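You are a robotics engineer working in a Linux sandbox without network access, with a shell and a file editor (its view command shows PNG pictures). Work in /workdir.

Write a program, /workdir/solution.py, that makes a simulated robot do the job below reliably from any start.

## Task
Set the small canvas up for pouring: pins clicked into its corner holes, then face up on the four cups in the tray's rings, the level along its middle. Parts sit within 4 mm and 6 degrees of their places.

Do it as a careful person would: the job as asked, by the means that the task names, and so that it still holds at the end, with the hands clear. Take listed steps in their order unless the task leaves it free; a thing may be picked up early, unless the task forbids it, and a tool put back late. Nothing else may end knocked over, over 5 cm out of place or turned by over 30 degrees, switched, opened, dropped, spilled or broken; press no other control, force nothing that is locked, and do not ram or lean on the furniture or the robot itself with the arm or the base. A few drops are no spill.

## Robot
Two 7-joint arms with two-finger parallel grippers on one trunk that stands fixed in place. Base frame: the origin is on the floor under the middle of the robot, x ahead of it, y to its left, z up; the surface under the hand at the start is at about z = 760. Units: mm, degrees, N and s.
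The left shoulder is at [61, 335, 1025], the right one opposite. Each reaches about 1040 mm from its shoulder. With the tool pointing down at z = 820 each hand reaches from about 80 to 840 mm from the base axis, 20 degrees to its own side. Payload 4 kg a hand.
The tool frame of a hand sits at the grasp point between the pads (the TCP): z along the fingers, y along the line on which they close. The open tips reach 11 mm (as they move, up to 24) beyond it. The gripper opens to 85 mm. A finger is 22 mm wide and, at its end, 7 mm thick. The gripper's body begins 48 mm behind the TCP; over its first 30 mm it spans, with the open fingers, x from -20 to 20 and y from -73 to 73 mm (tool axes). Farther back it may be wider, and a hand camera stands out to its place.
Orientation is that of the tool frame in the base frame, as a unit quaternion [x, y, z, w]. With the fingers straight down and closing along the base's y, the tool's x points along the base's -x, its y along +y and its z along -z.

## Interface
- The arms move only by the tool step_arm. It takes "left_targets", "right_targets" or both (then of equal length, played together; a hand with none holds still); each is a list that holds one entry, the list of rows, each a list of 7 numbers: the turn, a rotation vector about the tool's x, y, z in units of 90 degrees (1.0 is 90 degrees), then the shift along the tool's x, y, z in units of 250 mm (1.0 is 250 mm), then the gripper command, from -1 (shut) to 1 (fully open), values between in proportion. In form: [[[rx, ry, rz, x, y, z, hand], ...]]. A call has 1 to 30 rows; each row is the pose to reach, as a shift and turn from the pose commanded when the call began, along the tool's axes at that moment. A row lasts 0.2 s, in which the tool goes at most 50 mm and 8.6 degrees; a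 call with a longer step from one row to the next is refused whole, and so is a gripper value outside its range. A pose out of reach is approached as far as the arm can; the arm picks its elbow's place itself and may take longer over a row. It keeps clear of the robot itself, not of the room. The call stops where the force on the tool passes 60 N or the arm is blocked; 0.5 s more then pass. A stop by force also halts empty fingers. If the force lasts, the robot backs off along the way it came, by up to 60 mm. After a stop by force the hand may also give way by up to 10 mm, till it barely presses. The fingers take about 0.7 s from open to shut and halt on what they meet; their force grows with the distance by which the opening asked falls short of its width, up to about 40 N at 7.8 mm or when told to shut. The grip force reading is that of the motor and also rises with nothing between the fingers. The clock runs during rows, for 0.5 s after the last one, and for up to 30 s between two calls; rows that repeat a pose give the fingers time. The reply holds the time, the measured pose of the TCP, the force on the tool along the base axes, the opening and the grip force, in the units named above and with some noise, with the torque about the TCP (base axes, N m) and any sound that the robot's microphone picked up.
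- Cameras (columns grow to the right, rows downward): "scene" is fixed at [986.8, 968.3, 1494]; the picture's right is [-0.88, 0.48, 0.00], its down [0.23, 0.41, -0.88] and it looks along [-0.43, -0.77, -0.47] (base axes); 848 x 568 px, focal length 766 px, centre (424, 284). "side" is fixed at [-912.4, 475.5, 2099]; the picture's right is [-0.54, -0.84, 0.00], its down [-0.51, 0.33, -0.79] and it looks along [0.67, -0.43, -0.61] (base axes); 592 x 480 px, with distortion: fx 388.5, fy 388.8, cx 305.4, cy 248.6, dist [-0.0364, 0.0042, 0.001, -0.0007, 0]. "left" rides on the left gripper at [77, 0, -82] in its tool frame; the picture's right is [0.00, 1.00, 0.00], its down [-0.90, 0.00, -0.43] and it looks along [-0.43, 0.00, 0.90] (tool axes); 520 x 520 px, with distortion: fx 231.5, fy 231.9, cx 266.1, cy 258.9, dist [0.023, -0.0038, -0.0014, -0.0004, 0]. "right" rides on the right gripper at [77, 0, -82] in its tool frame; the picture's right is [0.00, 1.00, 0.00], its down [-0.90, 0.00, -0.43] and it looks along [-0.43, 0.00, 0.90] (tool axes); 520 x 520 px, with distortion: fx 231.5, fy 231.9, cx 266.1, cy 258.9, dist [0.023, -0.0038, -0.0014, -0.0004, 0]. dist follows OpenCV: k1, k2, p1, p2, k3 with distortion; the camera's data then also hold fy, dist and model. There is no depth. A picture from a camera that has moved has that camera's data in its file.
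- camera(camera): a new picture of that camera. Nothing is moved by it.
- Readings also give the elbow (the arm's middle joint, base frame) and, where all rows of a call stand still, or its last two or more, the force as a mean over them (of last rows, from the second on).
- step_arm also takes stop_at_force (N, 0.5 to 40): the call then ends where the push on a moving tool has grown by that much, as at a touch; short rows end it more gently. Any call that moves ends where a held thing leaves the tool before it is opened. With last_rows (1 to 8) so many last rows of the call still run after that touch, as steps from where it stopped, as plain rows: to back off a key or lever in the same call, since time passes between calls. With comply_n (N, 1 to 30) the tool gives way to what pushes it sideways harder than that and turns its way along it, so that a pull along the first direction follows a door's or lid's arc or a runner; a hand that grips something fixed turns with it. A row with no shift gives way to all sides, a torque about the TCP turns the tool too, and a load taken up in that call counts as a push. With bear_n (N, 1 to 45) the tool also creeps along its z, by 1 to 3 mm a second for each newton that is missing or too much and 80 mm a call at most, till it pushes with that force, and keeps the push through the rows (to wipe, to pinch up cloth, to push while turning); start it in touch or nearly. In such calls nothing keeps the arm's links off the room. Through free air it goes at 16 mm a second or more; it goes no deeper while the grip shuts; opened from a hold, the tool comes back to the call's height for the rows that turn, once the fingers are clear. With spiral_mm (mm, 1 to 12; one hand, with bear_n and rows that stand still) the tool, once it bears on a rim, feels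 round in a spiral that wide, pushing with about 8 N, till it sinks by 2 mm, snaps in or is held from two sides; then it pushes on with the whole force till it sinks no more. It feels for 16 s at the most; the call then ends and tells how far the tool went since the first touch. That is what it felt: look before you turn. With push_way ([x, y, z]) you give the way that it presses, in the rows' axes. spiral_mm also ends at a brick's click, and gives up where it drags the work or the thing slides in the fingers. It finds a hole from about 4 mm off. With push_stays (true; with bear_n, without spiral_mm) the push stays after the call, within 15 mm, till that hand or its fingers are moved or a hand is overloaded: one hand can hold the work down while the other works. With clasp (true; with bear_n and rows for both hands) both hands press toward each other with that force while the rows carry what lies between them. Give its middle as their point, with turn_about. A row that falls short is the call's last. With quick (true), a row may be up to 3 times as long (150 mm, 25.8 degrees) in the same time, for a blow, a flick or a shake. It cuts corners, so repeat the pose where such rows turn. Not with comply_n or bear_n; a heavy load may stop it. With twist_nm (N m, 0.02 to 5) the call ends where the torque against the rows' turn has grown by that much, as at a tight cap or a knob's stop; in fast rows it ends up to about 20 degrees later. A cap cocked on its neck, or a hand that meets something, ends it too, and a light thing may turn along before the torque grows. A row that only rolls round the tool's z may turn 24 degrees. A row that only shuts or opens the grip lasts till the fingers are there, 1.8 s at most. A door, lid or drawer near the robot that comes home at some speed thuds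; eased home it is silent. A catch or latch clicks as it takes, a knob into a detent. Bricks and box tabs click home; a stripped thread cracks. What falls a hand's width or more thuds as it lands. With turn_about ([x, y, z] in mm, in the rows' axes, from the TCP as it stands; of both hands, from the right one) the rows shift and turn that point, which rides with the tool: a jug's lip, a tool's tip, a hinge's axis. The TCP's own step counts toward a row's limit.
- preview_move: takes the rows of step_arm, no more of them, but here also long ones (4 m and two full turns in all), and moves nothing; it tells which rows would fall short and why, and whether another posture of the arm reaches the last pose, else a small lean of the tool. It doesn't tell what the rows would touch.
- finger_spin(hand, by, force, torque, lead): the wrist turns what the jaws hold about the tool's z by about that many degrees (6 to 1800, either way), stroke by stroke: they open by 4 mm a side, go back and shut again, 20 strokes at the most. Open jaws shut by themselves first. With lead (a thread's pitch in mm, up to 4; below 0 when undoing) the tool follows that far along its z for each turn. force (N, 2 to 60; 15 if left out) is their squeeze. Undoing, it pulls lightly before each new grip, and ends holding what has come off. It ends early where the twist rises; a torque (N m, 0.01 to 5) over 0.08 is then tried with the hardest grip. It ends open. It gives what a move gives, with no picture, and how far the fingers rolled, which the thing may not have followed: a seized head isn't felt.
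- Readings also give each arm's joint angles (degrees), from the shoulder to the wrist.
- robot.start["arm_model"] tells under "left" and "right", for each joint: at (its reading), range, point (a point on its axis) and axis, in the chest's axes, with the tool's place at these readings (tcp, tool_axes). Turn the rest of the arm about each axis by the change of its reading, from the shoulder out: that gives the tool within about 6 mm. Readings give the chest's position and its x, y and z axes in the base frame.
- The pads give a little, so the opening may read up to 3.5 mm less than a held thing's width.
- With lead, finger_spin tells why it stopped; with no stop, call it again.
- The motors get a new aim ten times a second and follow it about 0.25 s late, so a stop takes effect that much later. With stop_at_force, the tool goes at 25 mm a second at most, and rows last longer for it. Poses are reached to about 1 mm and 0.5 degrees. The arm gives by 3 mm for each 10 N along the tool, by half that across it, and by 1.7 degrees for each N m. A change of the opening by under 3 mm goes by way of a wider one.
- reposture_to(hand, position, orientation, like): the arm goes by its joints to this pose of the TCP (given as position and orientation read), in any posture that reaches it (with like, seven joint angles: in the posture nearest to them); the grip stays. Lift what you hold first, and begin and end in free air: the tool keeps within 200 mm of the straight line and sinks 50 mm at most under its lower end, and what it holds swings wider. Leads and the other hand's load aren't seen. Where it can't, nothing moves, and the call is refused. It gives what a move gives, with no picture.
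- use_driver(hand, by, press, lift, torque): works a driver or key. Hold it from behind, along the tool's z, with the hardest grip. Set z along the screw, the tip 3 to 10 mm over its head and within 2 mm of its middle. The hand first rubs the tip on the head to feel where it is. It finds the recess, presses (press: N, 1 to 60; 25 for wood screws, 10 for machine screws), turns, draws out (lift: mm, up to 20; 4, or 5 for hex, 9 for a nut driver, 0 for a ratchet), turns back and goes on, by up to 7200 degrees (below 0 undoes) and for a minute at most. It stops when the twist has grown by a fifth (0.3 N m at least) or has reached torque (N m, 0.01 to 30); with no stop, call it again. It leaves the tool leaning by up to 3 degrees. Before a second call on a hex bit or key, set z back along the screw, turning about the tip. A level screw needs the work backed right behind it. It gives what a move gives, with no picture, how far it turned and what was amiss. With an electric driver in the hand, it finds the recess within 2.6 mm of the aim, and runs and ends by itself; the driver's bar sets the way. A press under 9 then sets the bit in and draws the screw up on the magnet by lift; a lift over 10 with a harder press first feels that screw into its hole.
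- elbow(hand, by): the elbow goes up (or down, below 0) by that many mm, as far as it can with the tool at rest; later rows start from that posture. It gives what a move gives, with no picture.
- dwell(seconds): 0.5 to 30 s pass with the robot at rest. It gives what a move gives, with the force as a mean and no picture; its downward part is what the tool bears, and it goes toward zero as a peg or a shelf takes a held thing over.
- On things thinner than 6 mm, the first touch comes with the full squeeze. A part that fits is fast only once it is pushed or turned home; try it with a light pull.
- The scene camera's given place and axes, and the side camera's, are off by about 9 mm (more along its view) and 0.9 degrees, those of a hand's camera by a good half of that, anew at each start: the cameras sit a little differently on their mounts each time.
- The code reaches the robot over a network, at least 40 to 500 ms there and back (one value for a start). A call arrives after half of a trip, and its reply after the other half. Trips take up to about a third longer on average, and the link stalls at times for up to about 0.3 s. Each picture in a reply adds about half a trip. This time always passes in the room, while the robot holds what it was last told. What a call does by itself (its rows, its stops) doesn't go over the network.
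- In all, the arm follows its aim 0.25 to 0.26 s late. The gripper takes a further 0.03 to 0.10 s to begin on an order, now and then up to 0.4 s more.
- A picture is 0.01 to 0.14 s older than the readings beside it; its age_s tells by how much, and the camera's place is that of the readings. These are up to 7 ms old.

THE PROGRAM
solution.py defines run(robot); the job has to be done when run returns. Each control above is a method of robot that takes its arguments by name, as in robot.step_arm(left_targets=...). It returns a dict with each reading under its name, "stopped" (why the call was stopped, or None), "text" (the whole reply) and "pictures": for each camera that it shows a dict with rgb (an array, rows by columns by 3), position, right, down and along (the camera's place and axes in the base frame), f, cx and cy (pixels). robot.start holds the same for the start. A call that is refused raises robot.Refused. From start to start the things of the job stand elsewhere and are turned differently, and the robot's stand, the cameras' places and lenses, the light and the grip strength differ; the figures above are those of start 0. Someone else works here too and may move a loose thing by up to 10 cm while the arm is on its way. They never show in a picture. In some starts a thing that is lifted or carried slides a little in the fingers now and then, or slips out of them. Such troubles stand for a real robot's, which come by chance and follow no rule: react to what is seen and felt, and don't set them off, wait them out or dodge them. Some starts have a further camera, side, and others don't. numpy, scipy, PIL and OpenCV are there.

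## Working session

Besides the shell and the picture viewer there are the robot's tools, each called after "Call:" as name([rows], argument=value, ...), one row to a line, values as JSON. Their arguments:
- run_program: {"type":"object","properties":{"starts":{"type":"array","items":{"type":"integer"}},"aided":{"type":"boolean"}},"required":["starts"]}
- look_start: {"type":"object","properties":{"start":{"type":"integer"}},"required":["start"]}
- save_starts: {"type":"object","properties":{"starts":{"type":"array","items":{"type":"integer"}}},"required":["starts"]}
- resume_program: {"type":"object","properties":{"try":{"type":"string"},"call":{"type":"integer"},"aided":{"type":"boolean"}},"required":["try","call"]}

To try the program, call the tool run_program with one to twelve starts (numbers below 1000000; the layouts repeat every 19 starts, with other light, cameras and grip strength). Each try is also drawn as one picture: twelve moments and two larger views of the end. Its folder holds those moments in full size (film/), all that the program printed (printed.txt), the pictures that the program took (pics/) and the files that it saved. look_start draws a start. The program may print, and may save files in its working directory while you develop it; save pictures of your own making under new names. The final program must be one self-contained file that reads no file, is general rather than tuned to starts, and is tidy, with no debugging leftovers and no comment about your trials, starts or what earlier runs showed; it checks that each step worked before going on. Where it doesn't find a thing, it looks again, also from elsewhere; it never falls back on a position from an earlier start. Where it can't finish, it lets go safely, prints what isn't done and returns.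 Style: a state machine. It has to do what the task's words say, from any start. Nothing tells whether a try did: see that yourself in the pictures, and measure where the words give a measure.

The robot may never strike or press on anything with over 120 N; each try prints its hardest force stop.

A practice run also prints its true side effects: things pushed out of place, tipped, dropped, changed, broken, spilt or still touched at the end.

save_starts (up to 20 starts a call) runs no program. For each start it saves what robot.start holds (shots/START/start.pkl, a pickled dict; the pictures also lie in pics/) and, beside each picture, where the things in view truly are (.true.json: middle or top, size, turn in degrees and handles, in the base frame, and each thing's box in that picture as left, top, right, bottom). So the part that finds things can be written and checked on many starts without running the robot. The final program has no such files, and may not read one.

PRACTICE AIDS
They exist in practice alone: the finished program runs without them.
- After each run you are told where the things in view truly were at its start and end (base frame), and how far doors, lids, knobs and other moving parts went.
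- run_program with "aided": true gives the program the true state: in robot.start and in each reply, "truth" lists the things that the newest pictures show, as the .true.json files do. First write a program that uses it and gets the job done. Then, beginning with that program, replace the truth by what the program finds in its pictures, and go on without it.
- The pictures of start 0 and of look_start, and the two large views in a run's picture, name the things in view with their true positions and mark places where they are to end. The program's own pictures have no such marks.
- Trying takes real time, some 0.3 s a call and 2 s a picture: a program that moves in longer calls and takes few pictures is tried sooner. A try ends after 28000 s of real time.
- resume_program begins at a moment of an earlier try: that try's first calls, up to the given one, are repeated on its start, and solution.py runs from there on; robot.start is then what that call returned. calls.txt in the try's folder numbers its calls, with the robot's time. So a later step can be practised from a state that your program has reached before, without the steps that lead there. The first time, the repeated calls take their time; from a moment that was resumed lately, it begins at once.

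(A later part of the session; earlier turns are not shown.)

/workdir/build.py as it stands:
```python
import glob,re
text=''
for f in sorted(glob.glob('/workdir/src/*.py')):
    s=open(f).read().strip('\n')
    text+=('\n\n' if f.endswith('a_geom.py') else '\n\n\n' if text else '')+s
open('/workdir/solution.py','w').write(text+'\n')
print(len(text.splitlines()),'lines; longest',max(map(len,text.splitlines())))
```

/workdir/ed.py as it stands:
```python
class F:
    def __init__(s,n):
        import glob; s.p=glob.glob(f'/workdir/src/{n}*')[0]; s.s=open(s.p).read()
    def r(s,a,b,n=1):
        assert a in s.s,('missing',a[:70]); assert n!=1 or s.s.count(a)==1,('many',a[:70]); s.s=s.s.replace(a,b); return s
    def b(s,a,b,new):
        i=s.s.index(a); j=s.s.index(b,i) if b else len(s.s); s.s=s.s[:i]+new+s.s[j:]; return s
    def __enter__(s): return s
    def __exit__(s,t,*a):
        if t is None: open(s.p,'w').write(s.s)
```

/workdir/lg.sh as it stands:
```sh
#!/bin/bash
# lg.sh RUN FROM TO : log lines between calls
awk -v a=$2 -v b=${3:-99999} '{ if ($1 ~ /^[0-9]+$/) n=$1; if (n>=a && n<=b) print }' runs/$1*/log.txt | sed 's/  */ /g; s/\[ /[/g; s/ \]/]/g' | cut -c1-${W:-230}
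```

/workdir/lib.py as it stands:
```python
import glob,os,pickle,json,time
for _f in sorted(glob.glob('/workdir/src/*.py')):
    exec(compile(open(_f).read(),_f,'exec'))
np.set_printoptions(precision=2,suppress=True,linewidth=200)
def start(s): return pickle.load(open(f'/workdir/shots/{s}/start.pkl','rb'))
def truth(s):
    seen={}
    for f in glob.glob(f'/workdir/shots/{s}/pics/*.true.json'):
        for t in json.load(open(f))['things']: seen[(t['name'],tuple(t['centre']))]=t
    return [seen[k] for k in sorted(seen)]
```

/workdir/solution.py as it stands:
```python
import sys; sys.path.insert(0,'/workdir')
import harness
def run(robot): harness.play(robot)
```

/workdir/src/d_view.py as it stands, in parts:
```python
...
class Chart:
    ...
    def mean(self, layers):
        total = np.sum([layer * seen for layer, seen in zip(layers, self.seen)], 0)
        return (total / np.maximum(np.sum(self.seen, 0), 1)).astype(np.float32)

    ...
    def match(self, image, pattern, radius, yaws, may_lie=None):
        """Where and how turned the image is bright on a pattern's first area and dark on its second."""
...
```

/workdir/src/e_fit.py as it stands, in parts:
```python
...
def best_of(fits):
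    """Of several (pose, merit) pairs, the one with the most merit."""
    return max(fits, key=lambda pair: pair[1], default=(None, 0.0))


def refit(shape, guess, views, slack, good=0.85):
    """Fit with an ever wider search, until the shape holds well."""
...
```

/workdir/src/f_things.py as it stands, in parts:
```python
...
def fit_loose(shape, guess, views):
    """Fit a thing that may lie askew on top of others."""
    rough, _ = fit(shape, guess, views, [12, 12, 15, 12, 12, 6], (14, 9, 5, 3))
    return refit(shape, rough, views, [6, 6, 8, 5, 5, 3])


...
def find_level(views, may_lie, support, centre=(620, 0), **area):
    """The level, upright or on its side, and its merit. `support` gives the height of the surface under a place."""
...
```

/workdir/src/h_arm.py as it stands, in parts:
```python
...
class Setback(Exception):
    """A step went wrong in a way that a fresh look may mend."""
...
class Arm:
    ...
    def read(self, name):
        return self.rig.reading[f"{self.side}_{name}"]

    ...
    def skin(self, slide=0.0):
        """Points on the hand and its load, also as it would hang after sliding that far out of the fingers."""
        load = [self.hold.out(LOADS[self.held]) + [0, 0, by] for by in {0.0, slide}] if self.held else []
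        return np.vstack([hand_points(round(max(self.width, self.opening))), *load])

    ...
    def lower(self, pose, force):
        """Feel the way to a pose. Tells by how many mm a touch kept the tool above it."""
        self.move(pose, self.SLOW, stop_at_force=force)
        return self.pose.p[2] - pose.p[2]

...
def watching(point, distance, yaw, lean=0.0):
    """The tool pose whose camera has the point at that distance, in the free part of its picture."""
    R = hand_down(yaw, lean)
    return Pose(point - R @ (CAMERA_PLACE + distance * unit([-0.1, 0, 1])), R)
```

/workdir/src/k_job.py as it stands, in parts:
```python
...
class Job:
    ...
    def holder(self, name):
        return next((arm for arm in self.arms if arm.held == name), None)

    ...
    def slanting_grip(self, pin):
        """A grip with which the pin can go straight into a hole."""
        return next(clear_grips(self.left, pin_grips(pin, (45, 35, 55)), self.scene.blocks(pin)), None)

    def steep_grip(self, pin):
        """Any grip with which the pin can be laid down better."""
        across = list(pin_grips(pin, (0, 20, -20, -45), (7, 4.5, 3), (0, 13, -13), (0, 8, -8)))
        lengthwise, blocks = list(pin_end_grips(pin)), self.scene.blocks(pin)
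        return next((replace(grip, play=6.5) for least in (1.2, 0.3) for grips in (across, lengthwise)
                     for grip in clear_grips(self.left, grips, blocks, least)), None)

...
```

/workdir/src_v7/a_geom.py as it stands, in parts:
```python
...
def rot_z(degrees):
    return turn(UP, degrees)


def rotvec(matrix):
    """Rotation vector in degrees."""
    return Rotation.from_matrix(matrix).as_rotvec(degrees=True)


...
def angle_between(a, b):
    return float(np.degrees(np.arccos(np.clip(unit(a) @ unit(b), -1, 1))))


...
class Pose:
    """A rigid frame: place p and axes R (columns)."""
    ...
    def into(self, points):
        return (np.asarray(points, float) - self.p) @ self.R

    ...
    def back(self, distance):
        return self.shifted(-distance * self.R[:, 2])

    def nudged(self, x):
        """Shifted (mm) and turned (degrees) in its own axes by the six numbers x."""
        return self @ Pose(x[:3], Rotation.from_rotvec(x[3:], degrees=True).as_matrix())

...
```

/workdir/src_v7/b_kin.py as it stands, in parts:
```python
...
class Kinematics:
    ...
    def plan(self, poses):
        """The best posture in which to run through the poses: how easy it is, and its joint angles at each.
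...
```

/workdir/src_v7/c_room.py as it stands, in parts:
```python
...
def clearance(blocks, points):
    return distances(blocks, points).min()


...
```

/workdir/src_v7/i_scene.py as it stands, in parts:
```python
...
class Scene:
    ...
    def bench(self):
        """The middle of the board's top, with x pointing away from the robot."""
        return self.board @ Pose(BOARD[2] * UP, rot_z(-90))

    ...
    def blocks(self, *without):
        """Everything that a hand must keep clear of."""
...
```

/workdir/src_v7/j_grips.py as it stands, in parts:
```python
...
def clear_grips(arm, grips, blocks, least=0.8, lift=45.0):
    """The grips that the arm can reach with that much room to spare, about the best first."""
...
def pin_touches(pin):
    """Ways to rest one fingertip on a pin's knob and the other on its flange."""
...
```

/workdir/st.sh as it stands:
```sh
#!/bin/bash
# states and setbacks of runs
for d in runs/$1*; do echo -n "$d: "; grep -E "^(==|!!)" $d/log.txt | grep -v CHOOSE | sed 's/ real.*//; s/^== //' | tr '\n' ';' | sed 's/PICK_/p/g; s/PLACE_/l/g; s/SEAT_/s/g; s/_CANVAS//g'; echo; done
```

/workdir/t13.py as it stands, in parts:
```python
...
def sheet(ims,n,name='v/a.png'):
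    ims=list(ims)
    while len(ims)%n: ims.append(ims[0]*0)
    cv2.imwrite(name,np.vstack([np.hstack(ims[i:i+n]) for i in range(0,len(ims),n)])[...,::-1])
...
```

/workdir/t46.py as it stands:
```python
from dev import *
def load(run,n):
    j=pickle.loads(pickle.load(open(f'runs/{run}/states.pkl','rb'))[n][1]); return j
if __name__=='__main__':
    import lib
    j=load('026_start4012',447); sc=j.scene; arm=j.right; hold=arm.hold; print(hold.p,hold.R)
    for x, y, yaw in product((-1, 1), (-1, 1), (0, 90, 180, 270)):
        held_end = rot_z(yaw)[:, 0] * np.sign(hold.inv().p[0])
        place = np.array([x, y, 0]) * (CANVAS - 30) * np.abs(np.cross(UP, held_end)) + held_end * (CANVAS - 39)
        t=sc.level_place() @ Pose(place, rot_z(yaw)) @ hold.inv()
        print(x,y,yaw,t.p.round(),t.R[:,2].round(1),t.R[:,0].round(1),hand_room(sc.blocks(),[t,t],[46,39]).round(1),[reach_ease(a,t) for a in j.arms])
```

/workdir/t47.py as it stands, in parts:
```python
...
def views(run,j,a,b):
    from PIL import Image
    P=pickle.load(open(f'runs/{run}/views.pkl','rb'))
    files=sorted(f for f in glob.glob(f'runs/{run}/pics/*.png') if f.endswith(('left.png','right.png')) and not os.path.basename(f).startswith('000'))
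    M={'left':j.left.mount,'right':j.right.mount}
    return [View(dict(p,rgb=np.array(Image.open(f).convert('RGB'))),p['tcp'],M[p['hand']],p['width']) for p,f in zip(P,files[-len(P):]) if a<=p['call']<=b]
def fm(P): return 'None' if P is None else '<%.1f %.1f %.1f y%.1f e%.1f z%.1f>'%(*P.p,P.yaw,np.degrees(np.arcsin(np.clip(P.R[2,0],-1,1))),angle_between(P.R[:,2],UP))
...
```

```bash
cd /workdir; ./st.sh 040_start100024 | cut -c1-700; W=200 ./lg.sh 040_start100024 88 110
```

```text
runs/040_start100024: 0 SURVEY;47 pPIN;64 sPIN;75 pPIN;93 sPIN;104 PRESS_PIN;!! PRESS_PIN: the pin isn't in its hole;108 RECOVER;111 SURVEY;130 pPIN;143 TURN_PIN;149 pPIN;166 sPIN;176 pPIN;!! pPIN: the left camera can't be brought over [710. 483. 770.];176 RECOVER;179 SURVEY;199 pPIN;!! pPIN: the left camera can't be brought over [710. 483. 769.];199 RECOVER;201 SURVEY;219 pPIN;!! pPIN: the left camera can't be brought over [711. 483. 769.];219 RECOVER;221 SURVEY;239 pPIN;254 TURN_PIN;262 pPIN;281 sPIN;291 pPIN;!! pPIN: the left camera can't be brought over [711. 483. 769.];291 RECOVER;294 SURVEY;313 pPIN;!! pPIN: the left camera can't be brought over [710. 483. 769.];313 RECOVER;315 SURVEY;
88 camera left #30 PICK_PIN
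 > fit from <536.1 334.9 776.6 y-82.0 e0.9 z0.9> [<536.0 335.6 776.8 y-82.2 e1.6 z1.6> 0.84]
89 step l 5 t194 [534.6 347.2 810.1] yaw98 z36 F [0.3 0. 0.4] w 32.5 0.1 [-20 46 6 98 -47 59 -40] 
90 step l 2 t195 [534.6 347.1 809.2] yaw98 z36 F [0.5 0.4 -0.4] w 32.5 0.0 [-20 47 6 97 -47 59 -40] 
91 step l 3 t197 [534.2 348.4 795.5] yaw98 z36 F [0.4 -0.4 0.2] w 32.5 0.0 [-20 48 6 98 -48 57 -39] 
92 step l 3 t198 [534.2 348.5 796.] yaw98 z36 F [-0.2 -0.1 -0.1] w 16.5 24.2 [-20 48 6 98 -48 57 -39] 
93 step l 3 t199 [534. 348. 826.] yaw98 z36 F [0.3 0.1 -0.4] w 16.5 24.9 [-20 44 6 98 -46 60 -42] 
== 93 SEAT_PIN real 175
94 step l 21 t204 [617. 323.3 916.8] yaw79 z25 F [0.2 1.1 0.2] w 16.5 24.5 [11 60 20 37 -6 106 -78] 
95 step l 20 t209 [687.7 301.2 847.1] yaw75 z55 F [0.1 0.3 -0.5] w 16.5 24.4 [43 68 39 65 21 64 -108] 
96 camera left #31 SEAT_PIN
 T held pin err(own axes) [-0.46 0.31 -0.07] true yaw/tilt 177.0 1 mine <692.7 320.0 833.5 y-177.8 e-89.8 z89.9>
 > refit held_pin_shape from <692.7 320.0 833.5 y-177.8 e-89.8 z89.9> [<692.8 320.2 833.6 y-91.2 e-87.9 z88.0> 0.62]
 > refit held_pin_shape from <694.2 325.5 829.5 y-177.8 e-89.8 z89.9> [<693.1 321.4 829.5 y-95.4 e-87.4 z87.5> 0.59]
 > refit held_pin_shape from <695.7 331.1 825.5 y-177.8 e-89.8 z89.9> [<694.6 327.6 825.4 y79.3 e-76.5 z103.5> 0.71]
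 > refit held_pin_shape from <697.1 336.6 821.5 y-177.8 e-89.8 z89.9> [<695.9 332.4 821.4 y-109.0 e-85.2 z85.2> 0.27]
 > refit held_pin_shape from <698.6 342.2 817.5 y-177.8 e-89.8 z89.9> [<697.3 340.8 817.4 y9.6 e-88.9 z90.5> 0.12]
 > fit <lambda> from <644.5 274.1 777.4 y89.9 e0.1 z0.1> [<644.0 274.5 777.4 y89.9 e0.1 z0.1> 1.00]
97 step l 2 t211 [699.4 338.9 859.1] yaw76 z41 F [-0.6 -0.3 0.1] w 16.5 25.1 [33 59 34 68 16 58 -98] 
98 step l 3 t212 [698.6 338.8 843.1] yaw75 z42 F [-0.6 0.2 0.6] w 16.5 24.3 [33 60 33 68 16 57 -99] 
99 step l 2 t213 [698. 339.2 840.8] yaw75 z42 F [-0.1 -0.1 0.2] w 16.5 24.6 [33 60 34 69 16 56 -99] 
100 step l 2 t214 [698.8 339.6 841.8] yaw76 z42 F [0.6 -0.1 -0.4] w 16.5 24.5 [33 60 34 68 16 56 -100] 
101 step l 3 t216 [698.9 339.5 827.1] yaw75 z41 F [-0.9 0.8 5.5] w 16.5 24.9 [33 62 33 69 15 55 -100] 
102 step l 4 t217 [700.8 343.1 824.6] yaw77 z42 F [-1.5 -0.3 1.8] w 16.5 25.0 [34 62 34 68 15 55 -101] 3 : as much as was asked 
103 step l 3 t219 [700.6 343.2 823.8] yaw77 z42 F [0.1 -0.1 0.1] w 30.3 0.1 [34 62 34 69 15 55 -101] 
104 step l 3 t220 [700.9 343.1 869.2] yaw77 z42 F [-0.1 -0.1 0.1] w 30.3 0.1 [34 58 35 68 16 59 -98] 
== 104 CHOOSE real 190
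== 104 PRESS_PIN real 190
105 step l 8 t222 [635. 221.5 929.8] yaw80 z0 F [-0.4 -0.2 0.2] w 30.3 0.0 [18 43 15 65 -11 73 -84] 
106 camera left #32 PRESS_PIN
107 step l 13 t226 [624.3 164. 893.2] yaw80 z25 F [-0.1 -0.2 0.1] w 30.3 0.0 [40 52 26 62 5 74 -104] 
108 camera left #33 PRESS_PIN
 > refit canvas_back_shape from <644.0 274.5 777.4 y89.9 e0.1 z0.1> [<644.3 273.9 777.6 y89.8 e-0.1 z0.1> 0.92]
 > fit from <704.5 359.2 801.5 y-180.0 e-90.0 z90.0> [<704.5 359.2 801.5 y-180.0 e-90.0 z90.0> 0.00]
!! PRESS_PIN: the pin isn't in its hole
== 108 RECOVER real 195
109 step l 3 t228 [624.4 164. 893.4] yaw80 z25 F [0. -0.1 -0.2] w 44.4 0.0 [40 52 26 62 5 74 -104] 
110 step l 3 t229 [625.2 164.1 944.1] yaw80 z25 F [0.4 0. 0.2] w 44.4 0.0 [39 49 26 58 5 81 -102] 
```

View /workdir/runs/040_start100024/film.png

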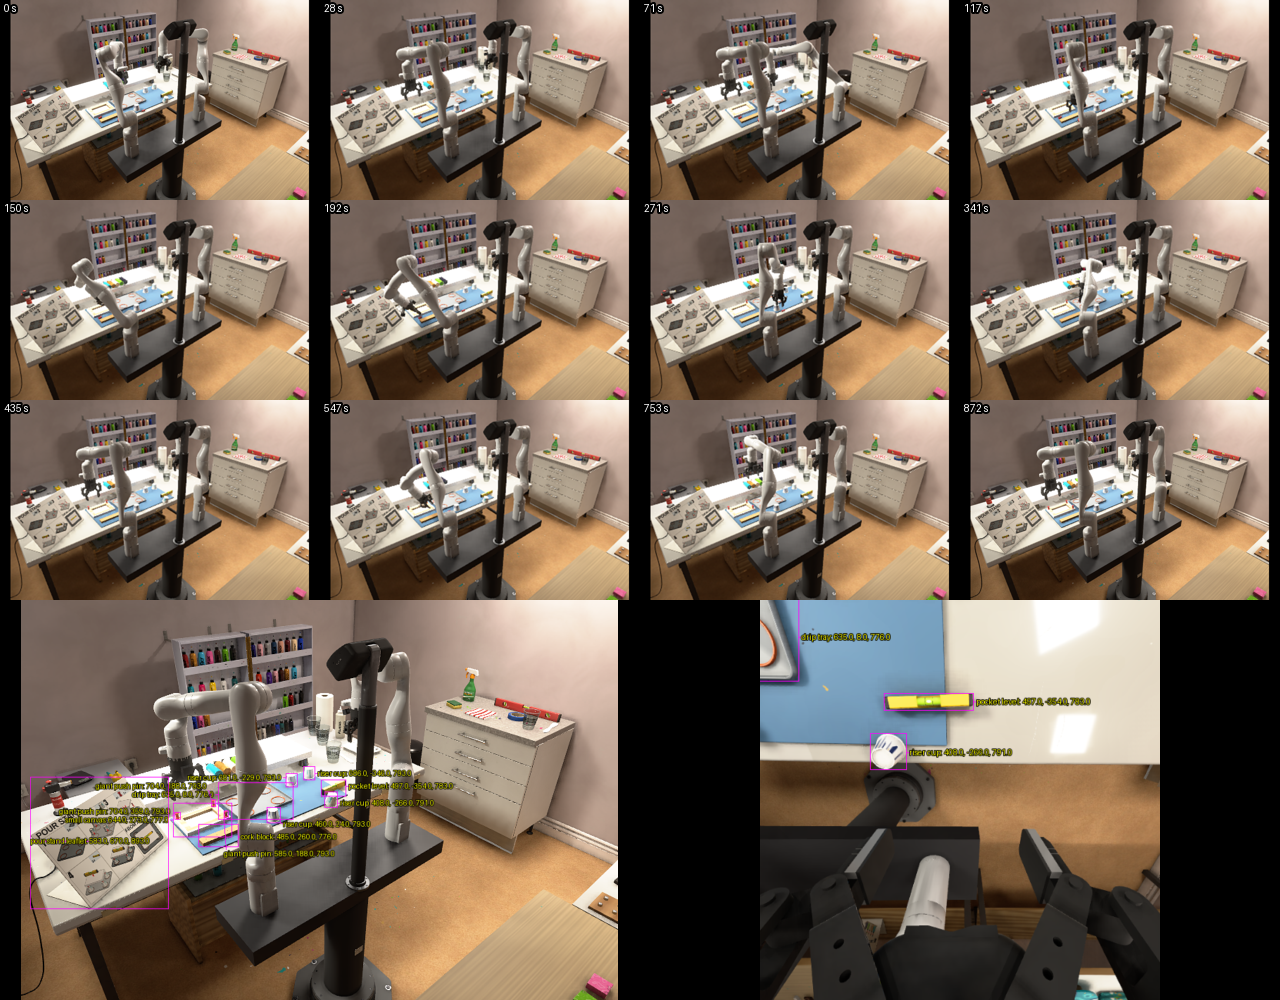

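```bash
cd /workdir && cat > e1.py <<'E'
from ed import F
with F('k') as f:
    f.r('''        fits = []
        for slide in (0, 7, 14, 21, 28):
            fits.append(refit(shape, arm.pose.back(-slide) @ arm.hold, views, slack, good + 0.25))
            if fits[-1][1] >= good + 0.25:
                break
        thing, share = best_of(fits)
''','''        thing, share = refit(shape, arm.pose @ arm.hold, views, slack, good + 0.25)
        for slide in range(7, 8 if arm.held == "pin" else 29, 7):
            if share < good + 0.25:
                slid = refit(shape, arm.pose.back(-slide) @ arm.hold, views, slack, good + 0.25)
                thing, share = slid if slid[1] > max(share + 0.25, good + 0.15) else (thing, share)
''')
E
python e1.py; cat > t67.py <<'E'
from t47 import *
j=load('040_start100024',176); sc=j.scene; arm=j.left; pin=[p for p in sc.pins if p.p[1]>450][0]; print(fm(pin),sc.bench.into(pin.p))
j.rig.reading['left_gripper_width']=30
bl=sc.blocks()
for d in (185,215,260):
    ok=[]
    for yaw in range(-180,180,20):
        for lean in (-40,-25,-12,0,12,25,40,50):
            pose=watching(pin.p,d,yaw,lean); c=clearance(bl,pose.out(arm.skin()))
            if c>10:
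                e=arm.kin.plan([pose])[0]
                if e>0: ok.append((yaw,lean,round(c)))
    print(d,ok)
g=j.slanting_grip(pin); print(g and fm(g.tool)); g=j.steep_grip(pin); print(g and (fm(g.tool),g.merit))
print(next(clear_grips(arm,pin_touches(pin),sc.blocks(pin),-1.5),None))
V=views('040_start100024',j,179,199); sheet([V[0].rgb[:400],V[1].rgb[:400]],2)
E
timeout 300 python t67.py; cat src/b_kin.py | sed -n 40,83p
```

```text
<710.4 482.7 769.6 y-96.6 e-6.7 z6.7> [125.26 482.83   1.56]
185 [(60, 25, 24), (80, 12, 10), (80, 25, 15), (100, 12, 15), (100, 25, 13)]
215 [(-100, -40, 19), (-80, -40, 29), (40, 25, 12), (60, 25, 38), (60, 40, 24), (80, 12, 13), (80, 25, 29), (100, 12, 18), (100, 25, 24)]
260 [(-140, -40, 13), (-120, -40, 29), (-100, -40, 40), (-80, -40, 40), (-80, -25, 19), (20, 12, 13), (40, 12, 20), (40, 25, 23), (40, 50, 35), (60, 12, 27), (60, 25, 40), (60, 40, 40), (60, 50, 35), (80, 0, 20), (80, 12, 32), (80, 25, 40), (80, 40, 39), (80, 50, 27), (100, 0, 20), (100, 12, 37), (100, 25, 40), (120, 0, 20)]
None
('<710.6 463.6 791.1 y-101.5 e-26.2 z150.4>', np.float64(-3.9415795160357794))
None
        length = np.linalg.norm(span)
        if not abs(self.upper - self.fore) < length < self.upper + self.fore - 8:
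            return None
        way = span / length
        rise = unit(UP - way[2] * way)
        swivel = np.radians(self.SWIVELS)[:, None]
        out = np.cos(swivel) * rise + np.sin(swivel) * np.cross(way, rise)
        along = (self.upper ** 2 - self.fore ** 2 + length ** 2) / (2 * length)
        upper = unit(along * way + np.sqrt(self.upper ** 2 - along ** 2) * out)
        fore = unit(span - self.upper * upper)
        hinge = unit(np.cross(upper, fore))
        bend = np.degrees(np.arccos(np.clip((upper * fore).sum(1), -1, 1)))
        shoulder = self._zyz(np.stack([np.cross(hinge, upper), hinge, upper], -1))
        shoulder = np.where(np.abs(shoulder[:, 2:]) > 90, shoulder * [1, -1, 1] + [180, 0, 180], shoulder)
        forearm = np.stack([np.cross(hinge, fore), hinge, fore], -1)
        wrist = self._zyz(forearm.transpose(0, 2, 1) @ pose.R @ self.straight_axes.T)
        return wrap(np.c_[shoulder, bend, wrist] * self.signs)

    @staticmethod
    def _zyz(R):
        return np.degrees(np.c_[np.arctan2(R[:, 1, 2], R[:, 0, 2]), np.arccos(np.clip(R[:, 2, 2], -1, 1)),
                                np.arctan2(R[:, 2, 1], -R[:, 2, 0])])

    def leeway(self, q):
        """Degrees left to the nearest end of a joint."""
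        return np.minimum(q - self.low, self.high - q).min(-1)

    def plan(self, poses):
        """The best posture in which to run through the poses: how easy it is, and its joint angles at each.

        The robot picks its elbow's place itself, so the ease falls if any place of it straightens the wrist.
        """
        sets = [self.postures(pose) for pose in poses]
        if any(q is None for q in sets):
            return -np.inf, None
        sets = np.array(sets)
        margins = np.minimum(self.leeway(sets), sets[..., 5] - 10).min(0)
        smooth = np.abs(np.diff(sets, axis=0)).max((0, 2), initial=0) < 150
        ease = np.where((margins > 5) & smooth, np.minimum(margins, 30) - 0.4 * np.abs(self.SWIVELS), -np.inf)
        ease -= 2.5 * max(0.0, 20 - sets[..., 5].min())
        best = int(np.argmax(ease))
        return (ease[best], sets[:, best]) if np.isfinite(ease[best]) else (-np.inf, None)
```

View /workdir/v/a.png

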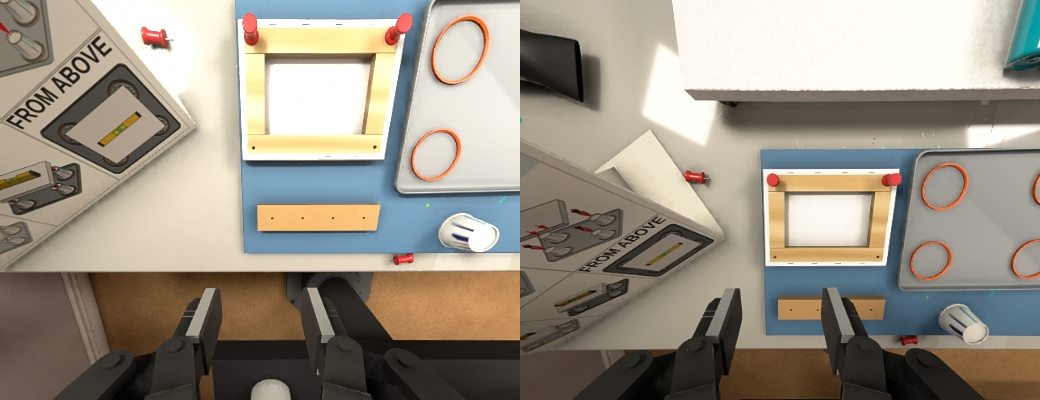

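```bash
cd /workdir && cat > e1.py <<'E'
from ed import F
with F('h') as f:
    f.b('''        """Pictures of a point from different directions;''','''        if len(options) < count:
            raise Setback(f"the {self.side} camera''','''        """Pictures of a point from different directions, from farther off where it is cramped.
        `spin` rewards a different yaw as well."""
        options = []
        for farther in (0, 35, 75):
            for yaw, lean in product(range(-180, 180, 20), leans) if len(options) < 2 * count else ():
                pose = watching(point, distance + farther, yaw, lean)
                ease, postures = self.kin.plan([pose])
                if ease > 0 and clearance(blocks, pose.out(self.skin())) > 20:
                    options.append((pose, postures[0], 0.3 * ease - 0.1 * abs(lean) - 0.1 * farther))
''')
E
python e1.py; sed -n '/def inspect/,/return views/p' src/h_arm.py; ./st.sh 040_start7014 | cut -c300-; ./st.sh 040_start6011 | cut -c400-;  W=200 ./lg.sh 040_start7014 350 366; W=200 ./lg.sh 040_start6011 525 575 | grep -v " step \|T held"
```

```text
    def inspect(self, point, distance, blocks, count=2, leans=(-25, -12, 0, 12, 25), spin=0.0):
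        """Pictures of a point from different directions, from farther off where it is cramped.
        `spin` rewards a different yaw as well."""
        options = []
        for farther in (0, 35, 75):
            for yaw, lean in product(range(-180, 180, 20), leans) if len(options) < 2 * count else ():
                pose = watching(point, distance + farther, yaw, lean)
                ease, postures = self.kin.plan([pose])
                if ease > 0 and clearance(blocks, pose.out(self.skin())) > 20:
                    options.append((pose, postures[0], 0.3 * ease - 0.1 * abs(lean) - 0.1 * farther))
        if len(options) < count:
            raise Setback(f"the {self.side} camera can't be brought over {np.round(point)}")

        def worth(option):
            pose, joints, ease = option
            novelty = min((min(angle_between(pose.R[:, 2], view.tool.R[:, 2]), 28)
                           + spin * min(abs(wrap(pose.yaw - view.tool.yaw)), 80) for view in views), default=0)
            return novelty + ease - 0.04 * np.abs(joints - self.joints)[4:].sum()

        views = []
        for _ in range(count):
            self.travel(max(options, key=worth)[0], blocks, rest=2)
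            views.append(self.look())
        return views
EY;387 pLEVEL;400 STAND_LEVEL;412 pLEVEL;427 LAY_LEVEL;437 CHECK;445 FINISH;!! The canvas is set up for pouring.;END 447;
;352 pCUP;365 lCUP;375 pCUP;385 lCUP;398 pCUP;409 lCUP;421 LIFT;437 PASS;!! PASS: the canvas has slipped out of the left hand;439 RECOVER;442 SURVEY;461 LIFT;478 PASS;490 LAY;502 CHECK;510 pLEVEL;523 LAY_LEVEL;!! LAY_LEVEL: the level has slipped out of the right hand;525 RECOVER;528 SURVEY;547 pLEVEL;!! pLEVEL: the level can't be taken;551 RECOVER;554 SURVEY;573 pLEVEL;584 STAND_LEVEL;595 pLEVEL;608 LAY_LEVEL;617 CHECK;625 FINISH;!! The canvas is set up for pouring.;END 627;
350 camera right #88 PICK_LEVEL
351 step r 10 t640 [385.2 -25.8 913.9] yaw80 z25 F [-0.2 -0. 0.5] w 36.4 0.1 [54 41 6 77 8 84 28] 
352 camera right #89 PICK_LEVEL
 > find_level [<386.0 -33.8 769.3 y77.3 e0.5 z90.0> 1.55]
 > find_level [None 0.00]
353 step r 17 t645 [378.8 -59.8 870.5] yaw-16 z11 F [-0.9 0.5 -0.6] w 54.2 0.0 [63 36 30 97 -13 62 -45] 
354 step r 17 t649 [374. -89.9 830.4] yaw-103 z0 F [-0.1 -0. -0.1] w 54.2 0.1 [71 37 49 115 -38 47 -102] 
355 camera right #90 PICK_LEVEL
 > fit level_shape from <386.0 -33.8 769.3 y77.3 e0.5 z90.0> [<386.1 -33.1 769.7 y77.3 e0.5 z90.0> 0.49]
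356 step r 5 t652 [373.9 -90.7 800.2] yaw-103 z0 F [0.6 -0.5 -0.1] w 54.2 0.0 [68 39 45 117 -43 42 -98] 
357 step r 2 t652 [373.9 -90.5 800.5] yaw-103 z0 F [-0.8 0.5 0.1] w 54.2 0.0 [68 39 45 117 -43 42 -98] 
358 step r 2 t653 [372. -90.2 799.2] yaw-103 z0 F [0. -0.1 -0.2] w 54.2 0.1 [69 40 45 116 -42 42 -99] 
359 step r 2 t654 [373.4 -90.2 800.4] yaw-103 z0 F [-0.3 -0.2 -0.5] w 54.2 0.0 [68 39 45 117 -43 42 -99] 
360 step r 3 t656 [372.4 -91.7 785.6] yaw-103 z0 F [0.5 0.1 0.3] w 54.2 0.0 [67 41 43 118 -45 39 -97] 
361 step r 2 t657 [372.9 -89.2 786.9] yaw-103 z0 F [-0.1 1. -0.3] w 54.2 0.0 [67 41 43 117 -45 40 -97] 
362 step r 2 t658 [373.1 -90.9 785.6] yaw-103 z0 F [-0.3 1.2 -0.3] w 54.2 0.1 [67 41 43 117 -44 40 -97] 
INJECT slide level 20
363 step r 3 t659 [373.3 -90.5 804.9] yaw-103 z0 F [0.3 -0.5 -0.2] w 54.2 0.1 [69 39 46 116 -41 43 -100] 
364 step r 3 t661 [373.2 -90.5 804.7] yaw-103 z0 F [0.2 -0.1 0.2] w 0.0 24.2 [69 39 46 116 -41 43 -100] 
!! PICK_LEVEL: the fingers missed the level
== 364 RECOVER real 547
365 step l 3 t662 [402.8 410.6 1060.1] yaw-0 z0 F [0.2 -0.1 0.1] w 64.4 0.0 [-14 6 0 97 0 77 14] 
366 step r 3 t664 [373.2 -90.5 804.7] yaw-103 z0 F [-0.1 -0.3 -0.1] w 31.9 0.1 [69 39 46 116 -41 43 -100] 
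!! LAY_LEVEL: the level has slipped out of the right hand
== 525 RECOVER real 797
== 528 SURVEY real 799
531 camera left #144 SURVEY
533 camera left #145 SURVEY
535 camera left #146 SURVEY
537 camera left #147 SURVEY
540 camera right #148 SURVEY
542 camera right #149 SURVEY
544 camera right #150 SURVEY
546 camera right #151 SURVEY
 > find_canvas <669.9 -0.8 855.2 y90.1 e-0.1 z179.9>
 > find_cork <535.3 260.1 776.0 y89.9 e0.0 z0.0>
 > find_level [<537.0 -194.8 778.2 y134.4 e-0.0 z90.0> 1.80]
 > find_level [None 0.00]
== 547 CHOOSE real 825
== 547 PICK_LEVEL real 825
549 camera right #152 PICK_LEVEL
551 camera right #153 PICK_LEVEL
 > find_level [<538.5 -195.8 779.7 y134.4 e-0.3 z36.4> 1.68]
 > find_level [None 0.00]
!! PICK_LEVEL: the level can't be taken
== 551 RECOVER real 833
== 554 SURVEY real 835
557 camera left #154 SURVEY
559 camera left #155 SURVEY
561 camera left #156 SURVEY
563 camera left #157 SURVEY
566 camera right #158 SURVEY
568 camera right #159 SURVEY
570 camera right #160 SURVEY
572 camera right #161 SURVEY
 > find_canvas <669.6 -0.8 855.0 y90.1 e-0.2 z179.8>
 > find_cork <535.1 260.1 776.0 y89.9 e0.0 z0.0>
 > find_level [<536.9 -194.8 778.6 y134.5 e-0.3 z90.0> 1.80]
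 > find_level [None 0.00]
== 573 CHOOSE real 861
== 573 PICK_LEVEL real 861
575 camera right #162 PICK_LEVEL
```

```bash
cd /workdir && for s in 7012 7013 7014; do grep -A12 "INJECT slide" runs/040_start$s/log.txt | grep "INJECT\|T held\|refit \(cup\|level\)" | sed 's/  */ /g' | cut -c1-170; done; for s in 100007:117 7013:65 6011:163; do W=170 ./lg.sh 040_start${s%:*} $((${s#*:}-1)) ${s#*:} | grep "fit\|!!"; done
```

```text
INJECT slide cup 14
 T held cup err(own axes) [ 0.16 -0.08 -14.24] true yaw/tilt 96.0 0 mine <679.8 -185.0 827.2 y-0.2 e-0.0 z0.3>
 > refit cup_shape from <679.8 -185.0 827.2 y-0.2 e-0.0 z0.3> [<683.1 -185.2 819.8 y-0.2 e-2.3 z2.4> 0.56]
INJECT slide cup 8
 T held cup err(own axes) [ 2.59 0.29 -7.73] true yaw/tilt 59.0 0 mine <558.9 -185.4 828.7 y-44.7 e-0.2 z0.5>
 > refit cup_shape from <558.9 -185.4 828.7 y-44.7 e-0.2 z0.5> [<561.0 -187.8 822.4 y-44.7 e0.0 z0.4> 0.76]
INJECT slide level 20
 T held level err(own axes) [ 0.32 -0.06 -21.97] true yaw/tilt 90.0 1 mine <619.0 -100.3 913.0 y90.4 e-0.2 z0.2>
 > refit level_shape from <619.0 -100.3 913.0 y90.4 e-0.2 z0.2> [<618.9 -101.1 893.5 y90.5 e-0.3 z0.3> 0.97]
INJECT slide cup 14
 T held cup err(own axes) [ -0.25 -0.44 -14.18] true yaw/tilt 79.0 0 mine <627.3 -85.6 829.2 y-0.3 e-0.2 z0.3>
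 > refit cup_shape from <627.3 -85.6 829.2 y-0.3 e-0.2 z0.3> [<626.4 -85.3 815.8 y-0.3 e-0.1 z0.4> 0.80]
INJECT slide cup 8
 T held cup err(own axes) [ 0.32 0.24 -8.53] true yaw/tilt -10.0 0 mine <508.7 -86.3 827.5 y-0.1 e-0.1 z0.2>
 > refit cup_shape from <508.7 -86.3 827.5 y-0.1 e-0.1 z0.2> [<509.5 -86.2 819.9 y-0.1 e-0.3 z0.5> 0.88]
INJECT slide level 20
 T held level err(own axes) [ -1.45 0.45 -20.03] true yaw/tilt -90.0 2 mine <569.4 0.4 916.0 y90.1 e0.2 z0.3>
 > refit level_shape from <569.4 0.4 916.0 y90.1 e0.2 z0.3> [<569.4 -1.3 898.2 y90.1 e0.2 z0.3> 1.00]
INJECT slide cup 14
 T held cup err(own axes) [ 0.28 0.25 -14.12] true yaw/tilt -142.0 0 mine <680.7 -34.2 827.1 y-0.1 e0.1 z0.3>
 > refit cup_shape from <680.7 -34.2 827.1 y-0.1 e0.1 z0.3> [<684.1 -34.3 821.2 y-0.1 e-2.2 z2.2> 0.58]
INJECT slide cup 8
 T held cup err(own axes) [-0.05 0.32 -8.62] true yaw/tilt -96.0 0 mine <561.0 -34.3 826.6 y-0.2 e0.2 z0.3>
 > refit cup_shape from <561.0 -34.3 826.6 y-0.2 e0.2 z0.3> [<561.8 -34.6 818.5 y-0.2 e0.3 z0.6> 0.91]
INJECT slide level 20
 > fit from <519.1 182.8 776.7 y114.9 e0.9 z0.9> [<519.1 182.8 776.7 y114.9 e0.9 z0.9> 0.00]
!! PICK_PIN: the pin has moved
 > fit from <390.4 29.7 776.7 y-17.7 e0.9 z0.9> [<390.4 29.7 776.7 y-17.7 e0.9 z0.9> 0.00]
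!! PICK_PIN: the pin has moved
 > fit from <520.6 -55.3 776.6 y87.0 e0.9 z0.9> [<520.6 -55.3 776.6 y87.0 e0.9 z0.9> 0.00]
!! PICK_PIN: the pin has moved
```

```bash
cd /workdir && W=230 ./lg.sh 040_start7013 40 86 | grep "find_pins"; W=230 ./lg.sh 040_start100007 100 145 | grep "find_pins"; cat > t68.py <<'E'
from t47 import *
import lib,sys,re
def calls(run,tag):
    L=open(f'runs/{run}/log.txt').read().split('\n')
    for i,l in enumerate(L):
        if re.match(r'\d+ camera',l) and l.strip().endswith(tag):
            m=re.search(r'T held cup err\(own axes\) \[(.*?)\] true yaw/tilt (\S+) (\S+)',L[i+1])
            if m: yield int(l.split()[0]),np.array(m.group(1).split(),float),float(m.group(3))
R={}
SL=([2,2,3,3,3,0],[2,2,8,3,3,0],[1,1,8,2,2,0],[1.5,1.5,12,1.5,1.5,0])
for d in sorted(glob.glob('runs/040_start7*'))+sorted(glob.glob('runs/040_start10002[1378]'))+sorted(glob.glob('runs/038_start1000[23]*')):
    run=d.split('/')[1]; S=pickle.load(open(f'runs/{run}/states.pkl','rb'))
    for c,err,tilt in calls(run,'PLACE_CUP'):
        n=max(k for k,(t,b) in S.items() if t=='PLACE_CUP' and k<c); j=load(run,n)
        V=views(run,j,c,c); arm=j.holder('cup'); v=V[0]; P=v.tool@arm.hold; out=f'{run[9:]:7s} true {err} {tilt:.0f} '
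        for i,slack in enumerate(SL):
            good=0.3; p,s=refit(cup_shape,P,V,slack,good+0.25)
            for slide in range(7,29,7):
                if s<good+0.25:
                    sl=refit(cup_shape,v.tool.back(-slide)@arm.hold,V,slack,good+0.25)
                    p,s=sl if sl[1]>max(s+0.25,good+0.15) else (p,s)
            e=P.into(p.p)-err; R.setdefault(i,[]).append([np.hypot(*e[:2]),e[2],s]); out+=' | %.1f %.1f t%.1f %.2f'%(np.hypot(*e[:2]),e[2],angle_between(p.R[:,2],UP),s)
        if np.linalg.norm(err)>3: print(out)
for i in R: a=np.array(R[i]); print(SL[i],len(a),'rms',np.sqrt((a**2).mean(0)),'max',np.abs(a).max(0))
run='040_start6011'; j=load(run,547); V=views(run,j,547,551)
for half,roll in((15,0),(9,90),(9,-90)):
    st=Pose([537,-195,768+half],rot_z(134.4)).nudged([0,0,0,roll,0,0]); slack = [8, 6, 0.7, 0.3, 1.5, 2] if roll == 0 else [8, 0.7, 6, 0.3, 2, 1.5]
    p,s=fit(level_shape,st,V,slack,(12,6,3,2)); q,t=fit_loose(level_shape,st,V); print(roll,fm(p),round(s,2),fm(q),round(t,2))
sheet([v.rgb[:400] for v in V],2)
E
timeout 550 python t68.py
```

```text
 > find_pins [<359.3 210.9 774.0 y31.1 e18.7 z18.7> <390.3 30.8 776.6 y-19.5 e0.9 z0.9> <396.7 120.1 776.6 y-57.3 e0.9 z0.9> <409.3 405.1 769.6 y165.0 e24.9 z24.9>]
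 > find_pins [<390.4 29.7 776.7 y-17.7 e0.9 z0.9>]
 > find_pins [<519.1 182.8 776.7 y114.9 e0.9 z0.9>]
7012    true [  0.16  -0.08 -14.24] 0  | 3.1 6.9 t2.4 0.57 | 1.5 2.2 t1.2 0.63 | 0.9 0.6 t0.6 0.64 | 1.0 0.9 t0.6 0.63
7012    true [-0.02  0.25 -3.43] 0  | 1.0 1.0 t1.2 0.82 | 0.9 1.0 t1.1 0.82 | 0.6 0.6 t0.5 0.74 | 0.7 0.7 t0.5 0.74
7012    true [ 2.59  0.29 -7.73] 0  | 0.8 1.5 t0.5 0.77 | 1.5 1.6 t4.7 0.60 | 1.5 1.7 t4.4 0.56 | 0.7 0.9 t0.5 0.77
7013    true [ -0.25  -0.44 -14.18] 0  | 0.9 0.8 t0.4 0.80 | 0.6 0.3 t0.3 0.80 | 0.6 0.2 t0.4 0.80 | 0.6 0.2 t0.4 0.80
7013    true [ 0.32  0.24 -8.53] 0  | 0.6 0.9 t0.5 0.88 | 0.4 0.6 t0.2 0.86 | 0.3 0.5 t0.2 0.86 | 0.4 0.7 t0.3 0.86
7014    true [  0.28   0.25 -14.12] 0  | 2.9 7.7 t2.1 0.60 | 0.5 0.2 t0.6 0.79 | 0.4 0.1 t0.6 0.79 | 0.4 0.1 t0.6 0.79
7014    true [-0.05  0.32 -8.62] 0  | 1.0 0.6 t0.5 0.90 | 0.8 0.4 t0.9 0.73 | 0.9 0.5 t0.6 0.85 | 1.0 0.5 t0.5 0.91
100032  true [ 0.14 -0.37 -5.1 ] 1  | 0.7 1.2 t0.7 0.93 | 0.4 0.6 t1.4 0.76 | 0.4 0.9 t0.5 0.79 | 0.5 1.0 t0.4 0.81
[2, 2, 3, 3, 3, 0] 40 rms [1.02 1.82 0.79] max [3.14 7.71 0.97]
[2, 2, 8, 3, 3, 0] 40 rms [0.8  0.85 0.79] max [1.53 2.16 0.97]
[1, 1, 8, 2, 2, 0] 40 rms [0.7  0.7  0.78] max [1.5  1.67 0.97]
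[1.5, 1.5, 12, 1.5, 1.5, 0] 40 rms [0.73 0.75 0.8 ] max [1.45 1.68 0.97]
0 <542.9 -191.2 784.5 y134.2 e1.2 z1.2> 0.51 <538.5 -195.8 779.6 y134.4 e-0.4 z36.5> 0.83
90 <537.9 -195.8 777.7 y134.1 e0.9 z89.9> 0.56 <538.4 -195.7 779.5 y134.3 e-0.0 z83.4> 0.75
-90 <538.1 -195.7 777.8 y134.0 e1.0 z90.1> 0.57 <538.3 -195.7 779.4 y134.3 e0.1 z97.1> 0.87
```

View /workdir/v/a.png

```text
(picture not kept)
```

```bash
cd /workdir && cat > e1.py <<'E'
from ed import F
with F('f') as f:
    f.r('''        if share < 0.5:
            askew, askew_share = fit_loose(level_shape, start, views)
            pose, share = best_of([(pose, share), (askew, askew_share - 0.15)])
''','''        if share < 0.65:
            askew, askew_share = fit_loose(level_shape, start, views)
            lean = rotvec(start.R.T @ askew.R)[0]       # the fingers take this out of it as they shut
            pose, share = best_of([(pose, share), (askew.nudged([0, 0, 0, -lean, 0, 0]), askew_share - 0.1 - abs(lean) / 250)])
''')
with F('k') as f:
    f.r('''cup_shape, [2, 2, 3, 3, 3, 0], 0.3)''','''cup_shape, [1.5, 1.5, 12, 2, 2, 0], 0.3)''')
E
python e1.py; cat > t69.py <<'E'
from t47 import *
for run,n,b in(('040_start6011',547,551),('040_start6011',528,547),('039_start100011',407,426),('040_start7014',349,352)):
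    S=pickle.load(open(f'runs/{run}/states.pkl','rb')); n=max(k for k in S if k<=n)
    j=load(run,n); V=views(run,j,n,b); sc=j.scene
    kw=dict(centre=sc.level.p[:2],half=(120,120)) if len(V)<4 else {}
    p,s=find_level(V,sc.is_work_area,sc.support,**kw); print(run,len(V),fm(p),round(s,2))
E
timeout 400 python t69.py; W=200 ./lg.sh 040_start7013 60 130 | grep "find_pins" ; W=200 ./lg.sh 040_start7013 0 50 | grep "find_pins"; python ev.py 040_start7013 2>&1 | tail -8 | cut -c1-200
```

```text
040_start6011 2 <538.3 -195.7 779.4 y134.3 e0.1 z90.0> 1.74
040_start6011 8 <537.0 -194.9 778.2 y134.4 e-0.0 z90.0> 1.8
039_start100011 8 <433.7 -307.1 770.2 y71.5 e2.1 z90.0> 1.57
040_start7014 3 <384.8 -33.4 769.6 y77.0 e0.3 z90.0> 1.65
 > find_pins [<359.5 211.4 773.0 y-150.4 e-20.3 z20.3> <410.9 -39.5 776.6 y-65.9 e0.9 z0.9> <396.6 120.4 776.6 y-57.7 e0.9 z0.9> <409.8 405.3 769.7 y166.5 e19.9 z19.9>]
 > find_pins [<411.5 -40.5 776.6 y-65.2 e0.9 z0.9>]
 > find_pins [<360.1 209.9 772.9 y-148.1 e-19.9 z19.9>]
040_start7013 65 PICK_PIN: the pin has moved
      64 step l 19 t161 [378.6 34.2 841.1] yaw162 z36 F [-0.3 -0.4 0. ] w 31.9 0.2 
       > fit from <390.4 29.7 776.7 y-17.7 e0.9 z0.9> [<390.4 29.7 776.7 y-17.7 e0.9 z0.9> 0.00]
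      new: [('pin', [414, -46, 777], 91)]
```

```bash
cd /workdir && python build.py && cat > lint.py <<'E'
import ast,re,collections
s=open('/workdir/solution.py').read(); t=ast.parse(s)
words=collections.Counter(re.findall(r'[A-Za-z_]\w*',s))
names=set()
for n in ast.walk(t):
    if isinstance(n,(ast.FunctionDef,ast.ClassDef)): names.add(n.name)
    if isinstance(n,ast.Name) and isinstance(n.ctx,ast.Store): names.add(n.id)
    if isinstance(n,ast.alias): names.add((n.asname or n.name))
    if isinstance(n,ast.Attribute) and isinstance(n.ctx,ast.Store): names.add(n.attr)
states={m.lower() for m in re.findall(r'(\w+) = auto',s)}
print('once:',[n for n in names if words[n]==1 and n not in states])
for f in ast.walk(t):
    if isinstance(f,ast.FunctionDef):
        st={n.id for n in ast.walk(f) if isinstance(n,ast.Name) and isinstance(n.ctx,ast.Store)}|{a.arg for a in f.args.args}
        ld={n.id for n in ast.walk(f) if isinstance(n,ast.Name) and isinstance(n.ctx,ast.Load)}
        u=st-ld-{'_','self','eye'}
        if u: print(f.name,u)
for i,l in enumerate(s.split('\n'),1):
    if len(l)>120: print(i,len(l),l.strip())
E
python lint.py; for t in white any dark warm wood blue red yellow orange green; do echo -n "$t:$(grep -c "\"$t\"" solution.py) "; done; sed -n 1,40p src/b_kin.py
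```

```text
2234 lines; longest 131
once: ['__matmul__']
790 128 """A chart, and how surely a round thing is at each place of it; without `bright`, it may also be darker than its ground."""
819 127 keep((fit_cup(Pose(place).raised(-CUP_HALF), views) for place in chart.peaks(score * is_new(chart.places), 0.27)[:9]), 0.5)
841 127 pose, share = best_of([(pose, share), (askew.nudged([0, 0, 0, -lean, 0, 0]), askew_share - 0.1 - abs(lean) / 250)])
1193 122 and abs(wrap(thing.yaw - place.yaw, 180)) < angle and angle_between(thing.R[:, 2], place.R[:, 2]) < angle + 1)
1267 125 blocks = [box(self.board, BOARD), box(self.tray, TRAY, wall=7), Block(self.tray.p, self.tray.yaw, TRAY[:2], FLOOR_Z)]
1269 123 blocks += [box(cork, CORK) for cork in wanted([self.cork])] + [box(level, LEVEL) for level in wanted([self.level])]
1435 122 return Grip(canvas @ (dipped if dip else tool), opening, tool.inv(), -0.5 * abs(swing) - 0.2 * abs(aside) - 0.6 * dip,
1699 126 require(abs(arm.width - grip.width + 1) < grip.play and arm.width > arm.opening + 2, f"the fingers missed the {name}")
1867 124 yield from ((pin, grip) for grip in clear_grips(arm, placings(arm.hold, pin, opening, [0]), blocks))
1916 126 press = first(clear_grips(arm, pin_presses(knob + 4 * UP), scene.blocks(), -2), "the pin's knob is out of reach").tool
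2008 131 require(self.look_at_load(arm, [view], cup_shape, [1.5, 1.5, 12, 2, 2, 0], 0.3), "the cup isn't where the fingers took it")
2044 128 if (clearance(blocks, np.array([pose.out(skin) for pose in poses])) > 15 and hands_apart(offer, grip.tool) >= 25
2055 126 grip = first((grip for grip in clear_grips(arm, bar_grips(canvas), scene.blocks()) if self.hand_over_plan(grip.hold)),
2194 130 arm, grip = first(((arm, grip) for arm in arms for grip in clear_grips(arm, grips, blocks) if can_finish(arm, grip.hold)),
white:6 any:4 dark:3 warm:3 wood:4 blue:4 red:8 yellow:4 orange:2 green:2 # ---------------------------------------------------------------- kinematics

class Kinematics:
    """One arm as a ball shoulder, a hinged elbow and a ball wrist."""

    SWIVELS = np.arange(-30.0, 31.0, 7.5)

    def __init__(self, model, chest):
        self.chest = chest
        self.at = np.array(model["at"], float)
        self.low, self.high = np.array(model["range"], float).T
        self.points = np.array(model["point"], float)
        self.axes = unit(model["axis"])
        self.tool = Pose(model["tcp"], Rotation.from_matrix(np.array(model["tool_axes"]).T).as_matrix())
        links = self._links(np.zeros(7))
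        points = np.array([link.out(p) for link, p in zip(links, self.points)])
        axes = np.array([link.R @ a for link, a in zip(links, self.axes)])
        straight = links[-1] @ self.tool
        self.signs = np.sign(axes[np.arange(7), [2, 1, 2, 1, 2, 1, 2]])
        self.shoulder = np.append(points[0, :2], points[1, 2])
        self.upper, self.fore = points[3, 2] - points[1, 2], points[5, 2] - points[3, 2]
        self.hand_length = straight.p[2] - points[5, 2]
        self.straight_axes = straight.R

    def _links(self, q):
        frame, links = Pose(), []
        for point, axis, by in zip(self.points, self.axes, q - self.at):
            R = turn(axis, by)
            frame = frame @ Pose(point - R @ point, R)
            links.append(frame)
        return links

    def forward(self, q):
        return self.chest @ self._links(q)[-1] @ self.tool

    def postures(self, pose):
        """Joint angles that reach the pose, one set for each swivel of the elbow."""
        pose = self.chest.inv() @ pose
        span = pose.p - self.hand_length * pose.R[:, 2] - self.shoulder
        length = np.linalg.norm(span)
```

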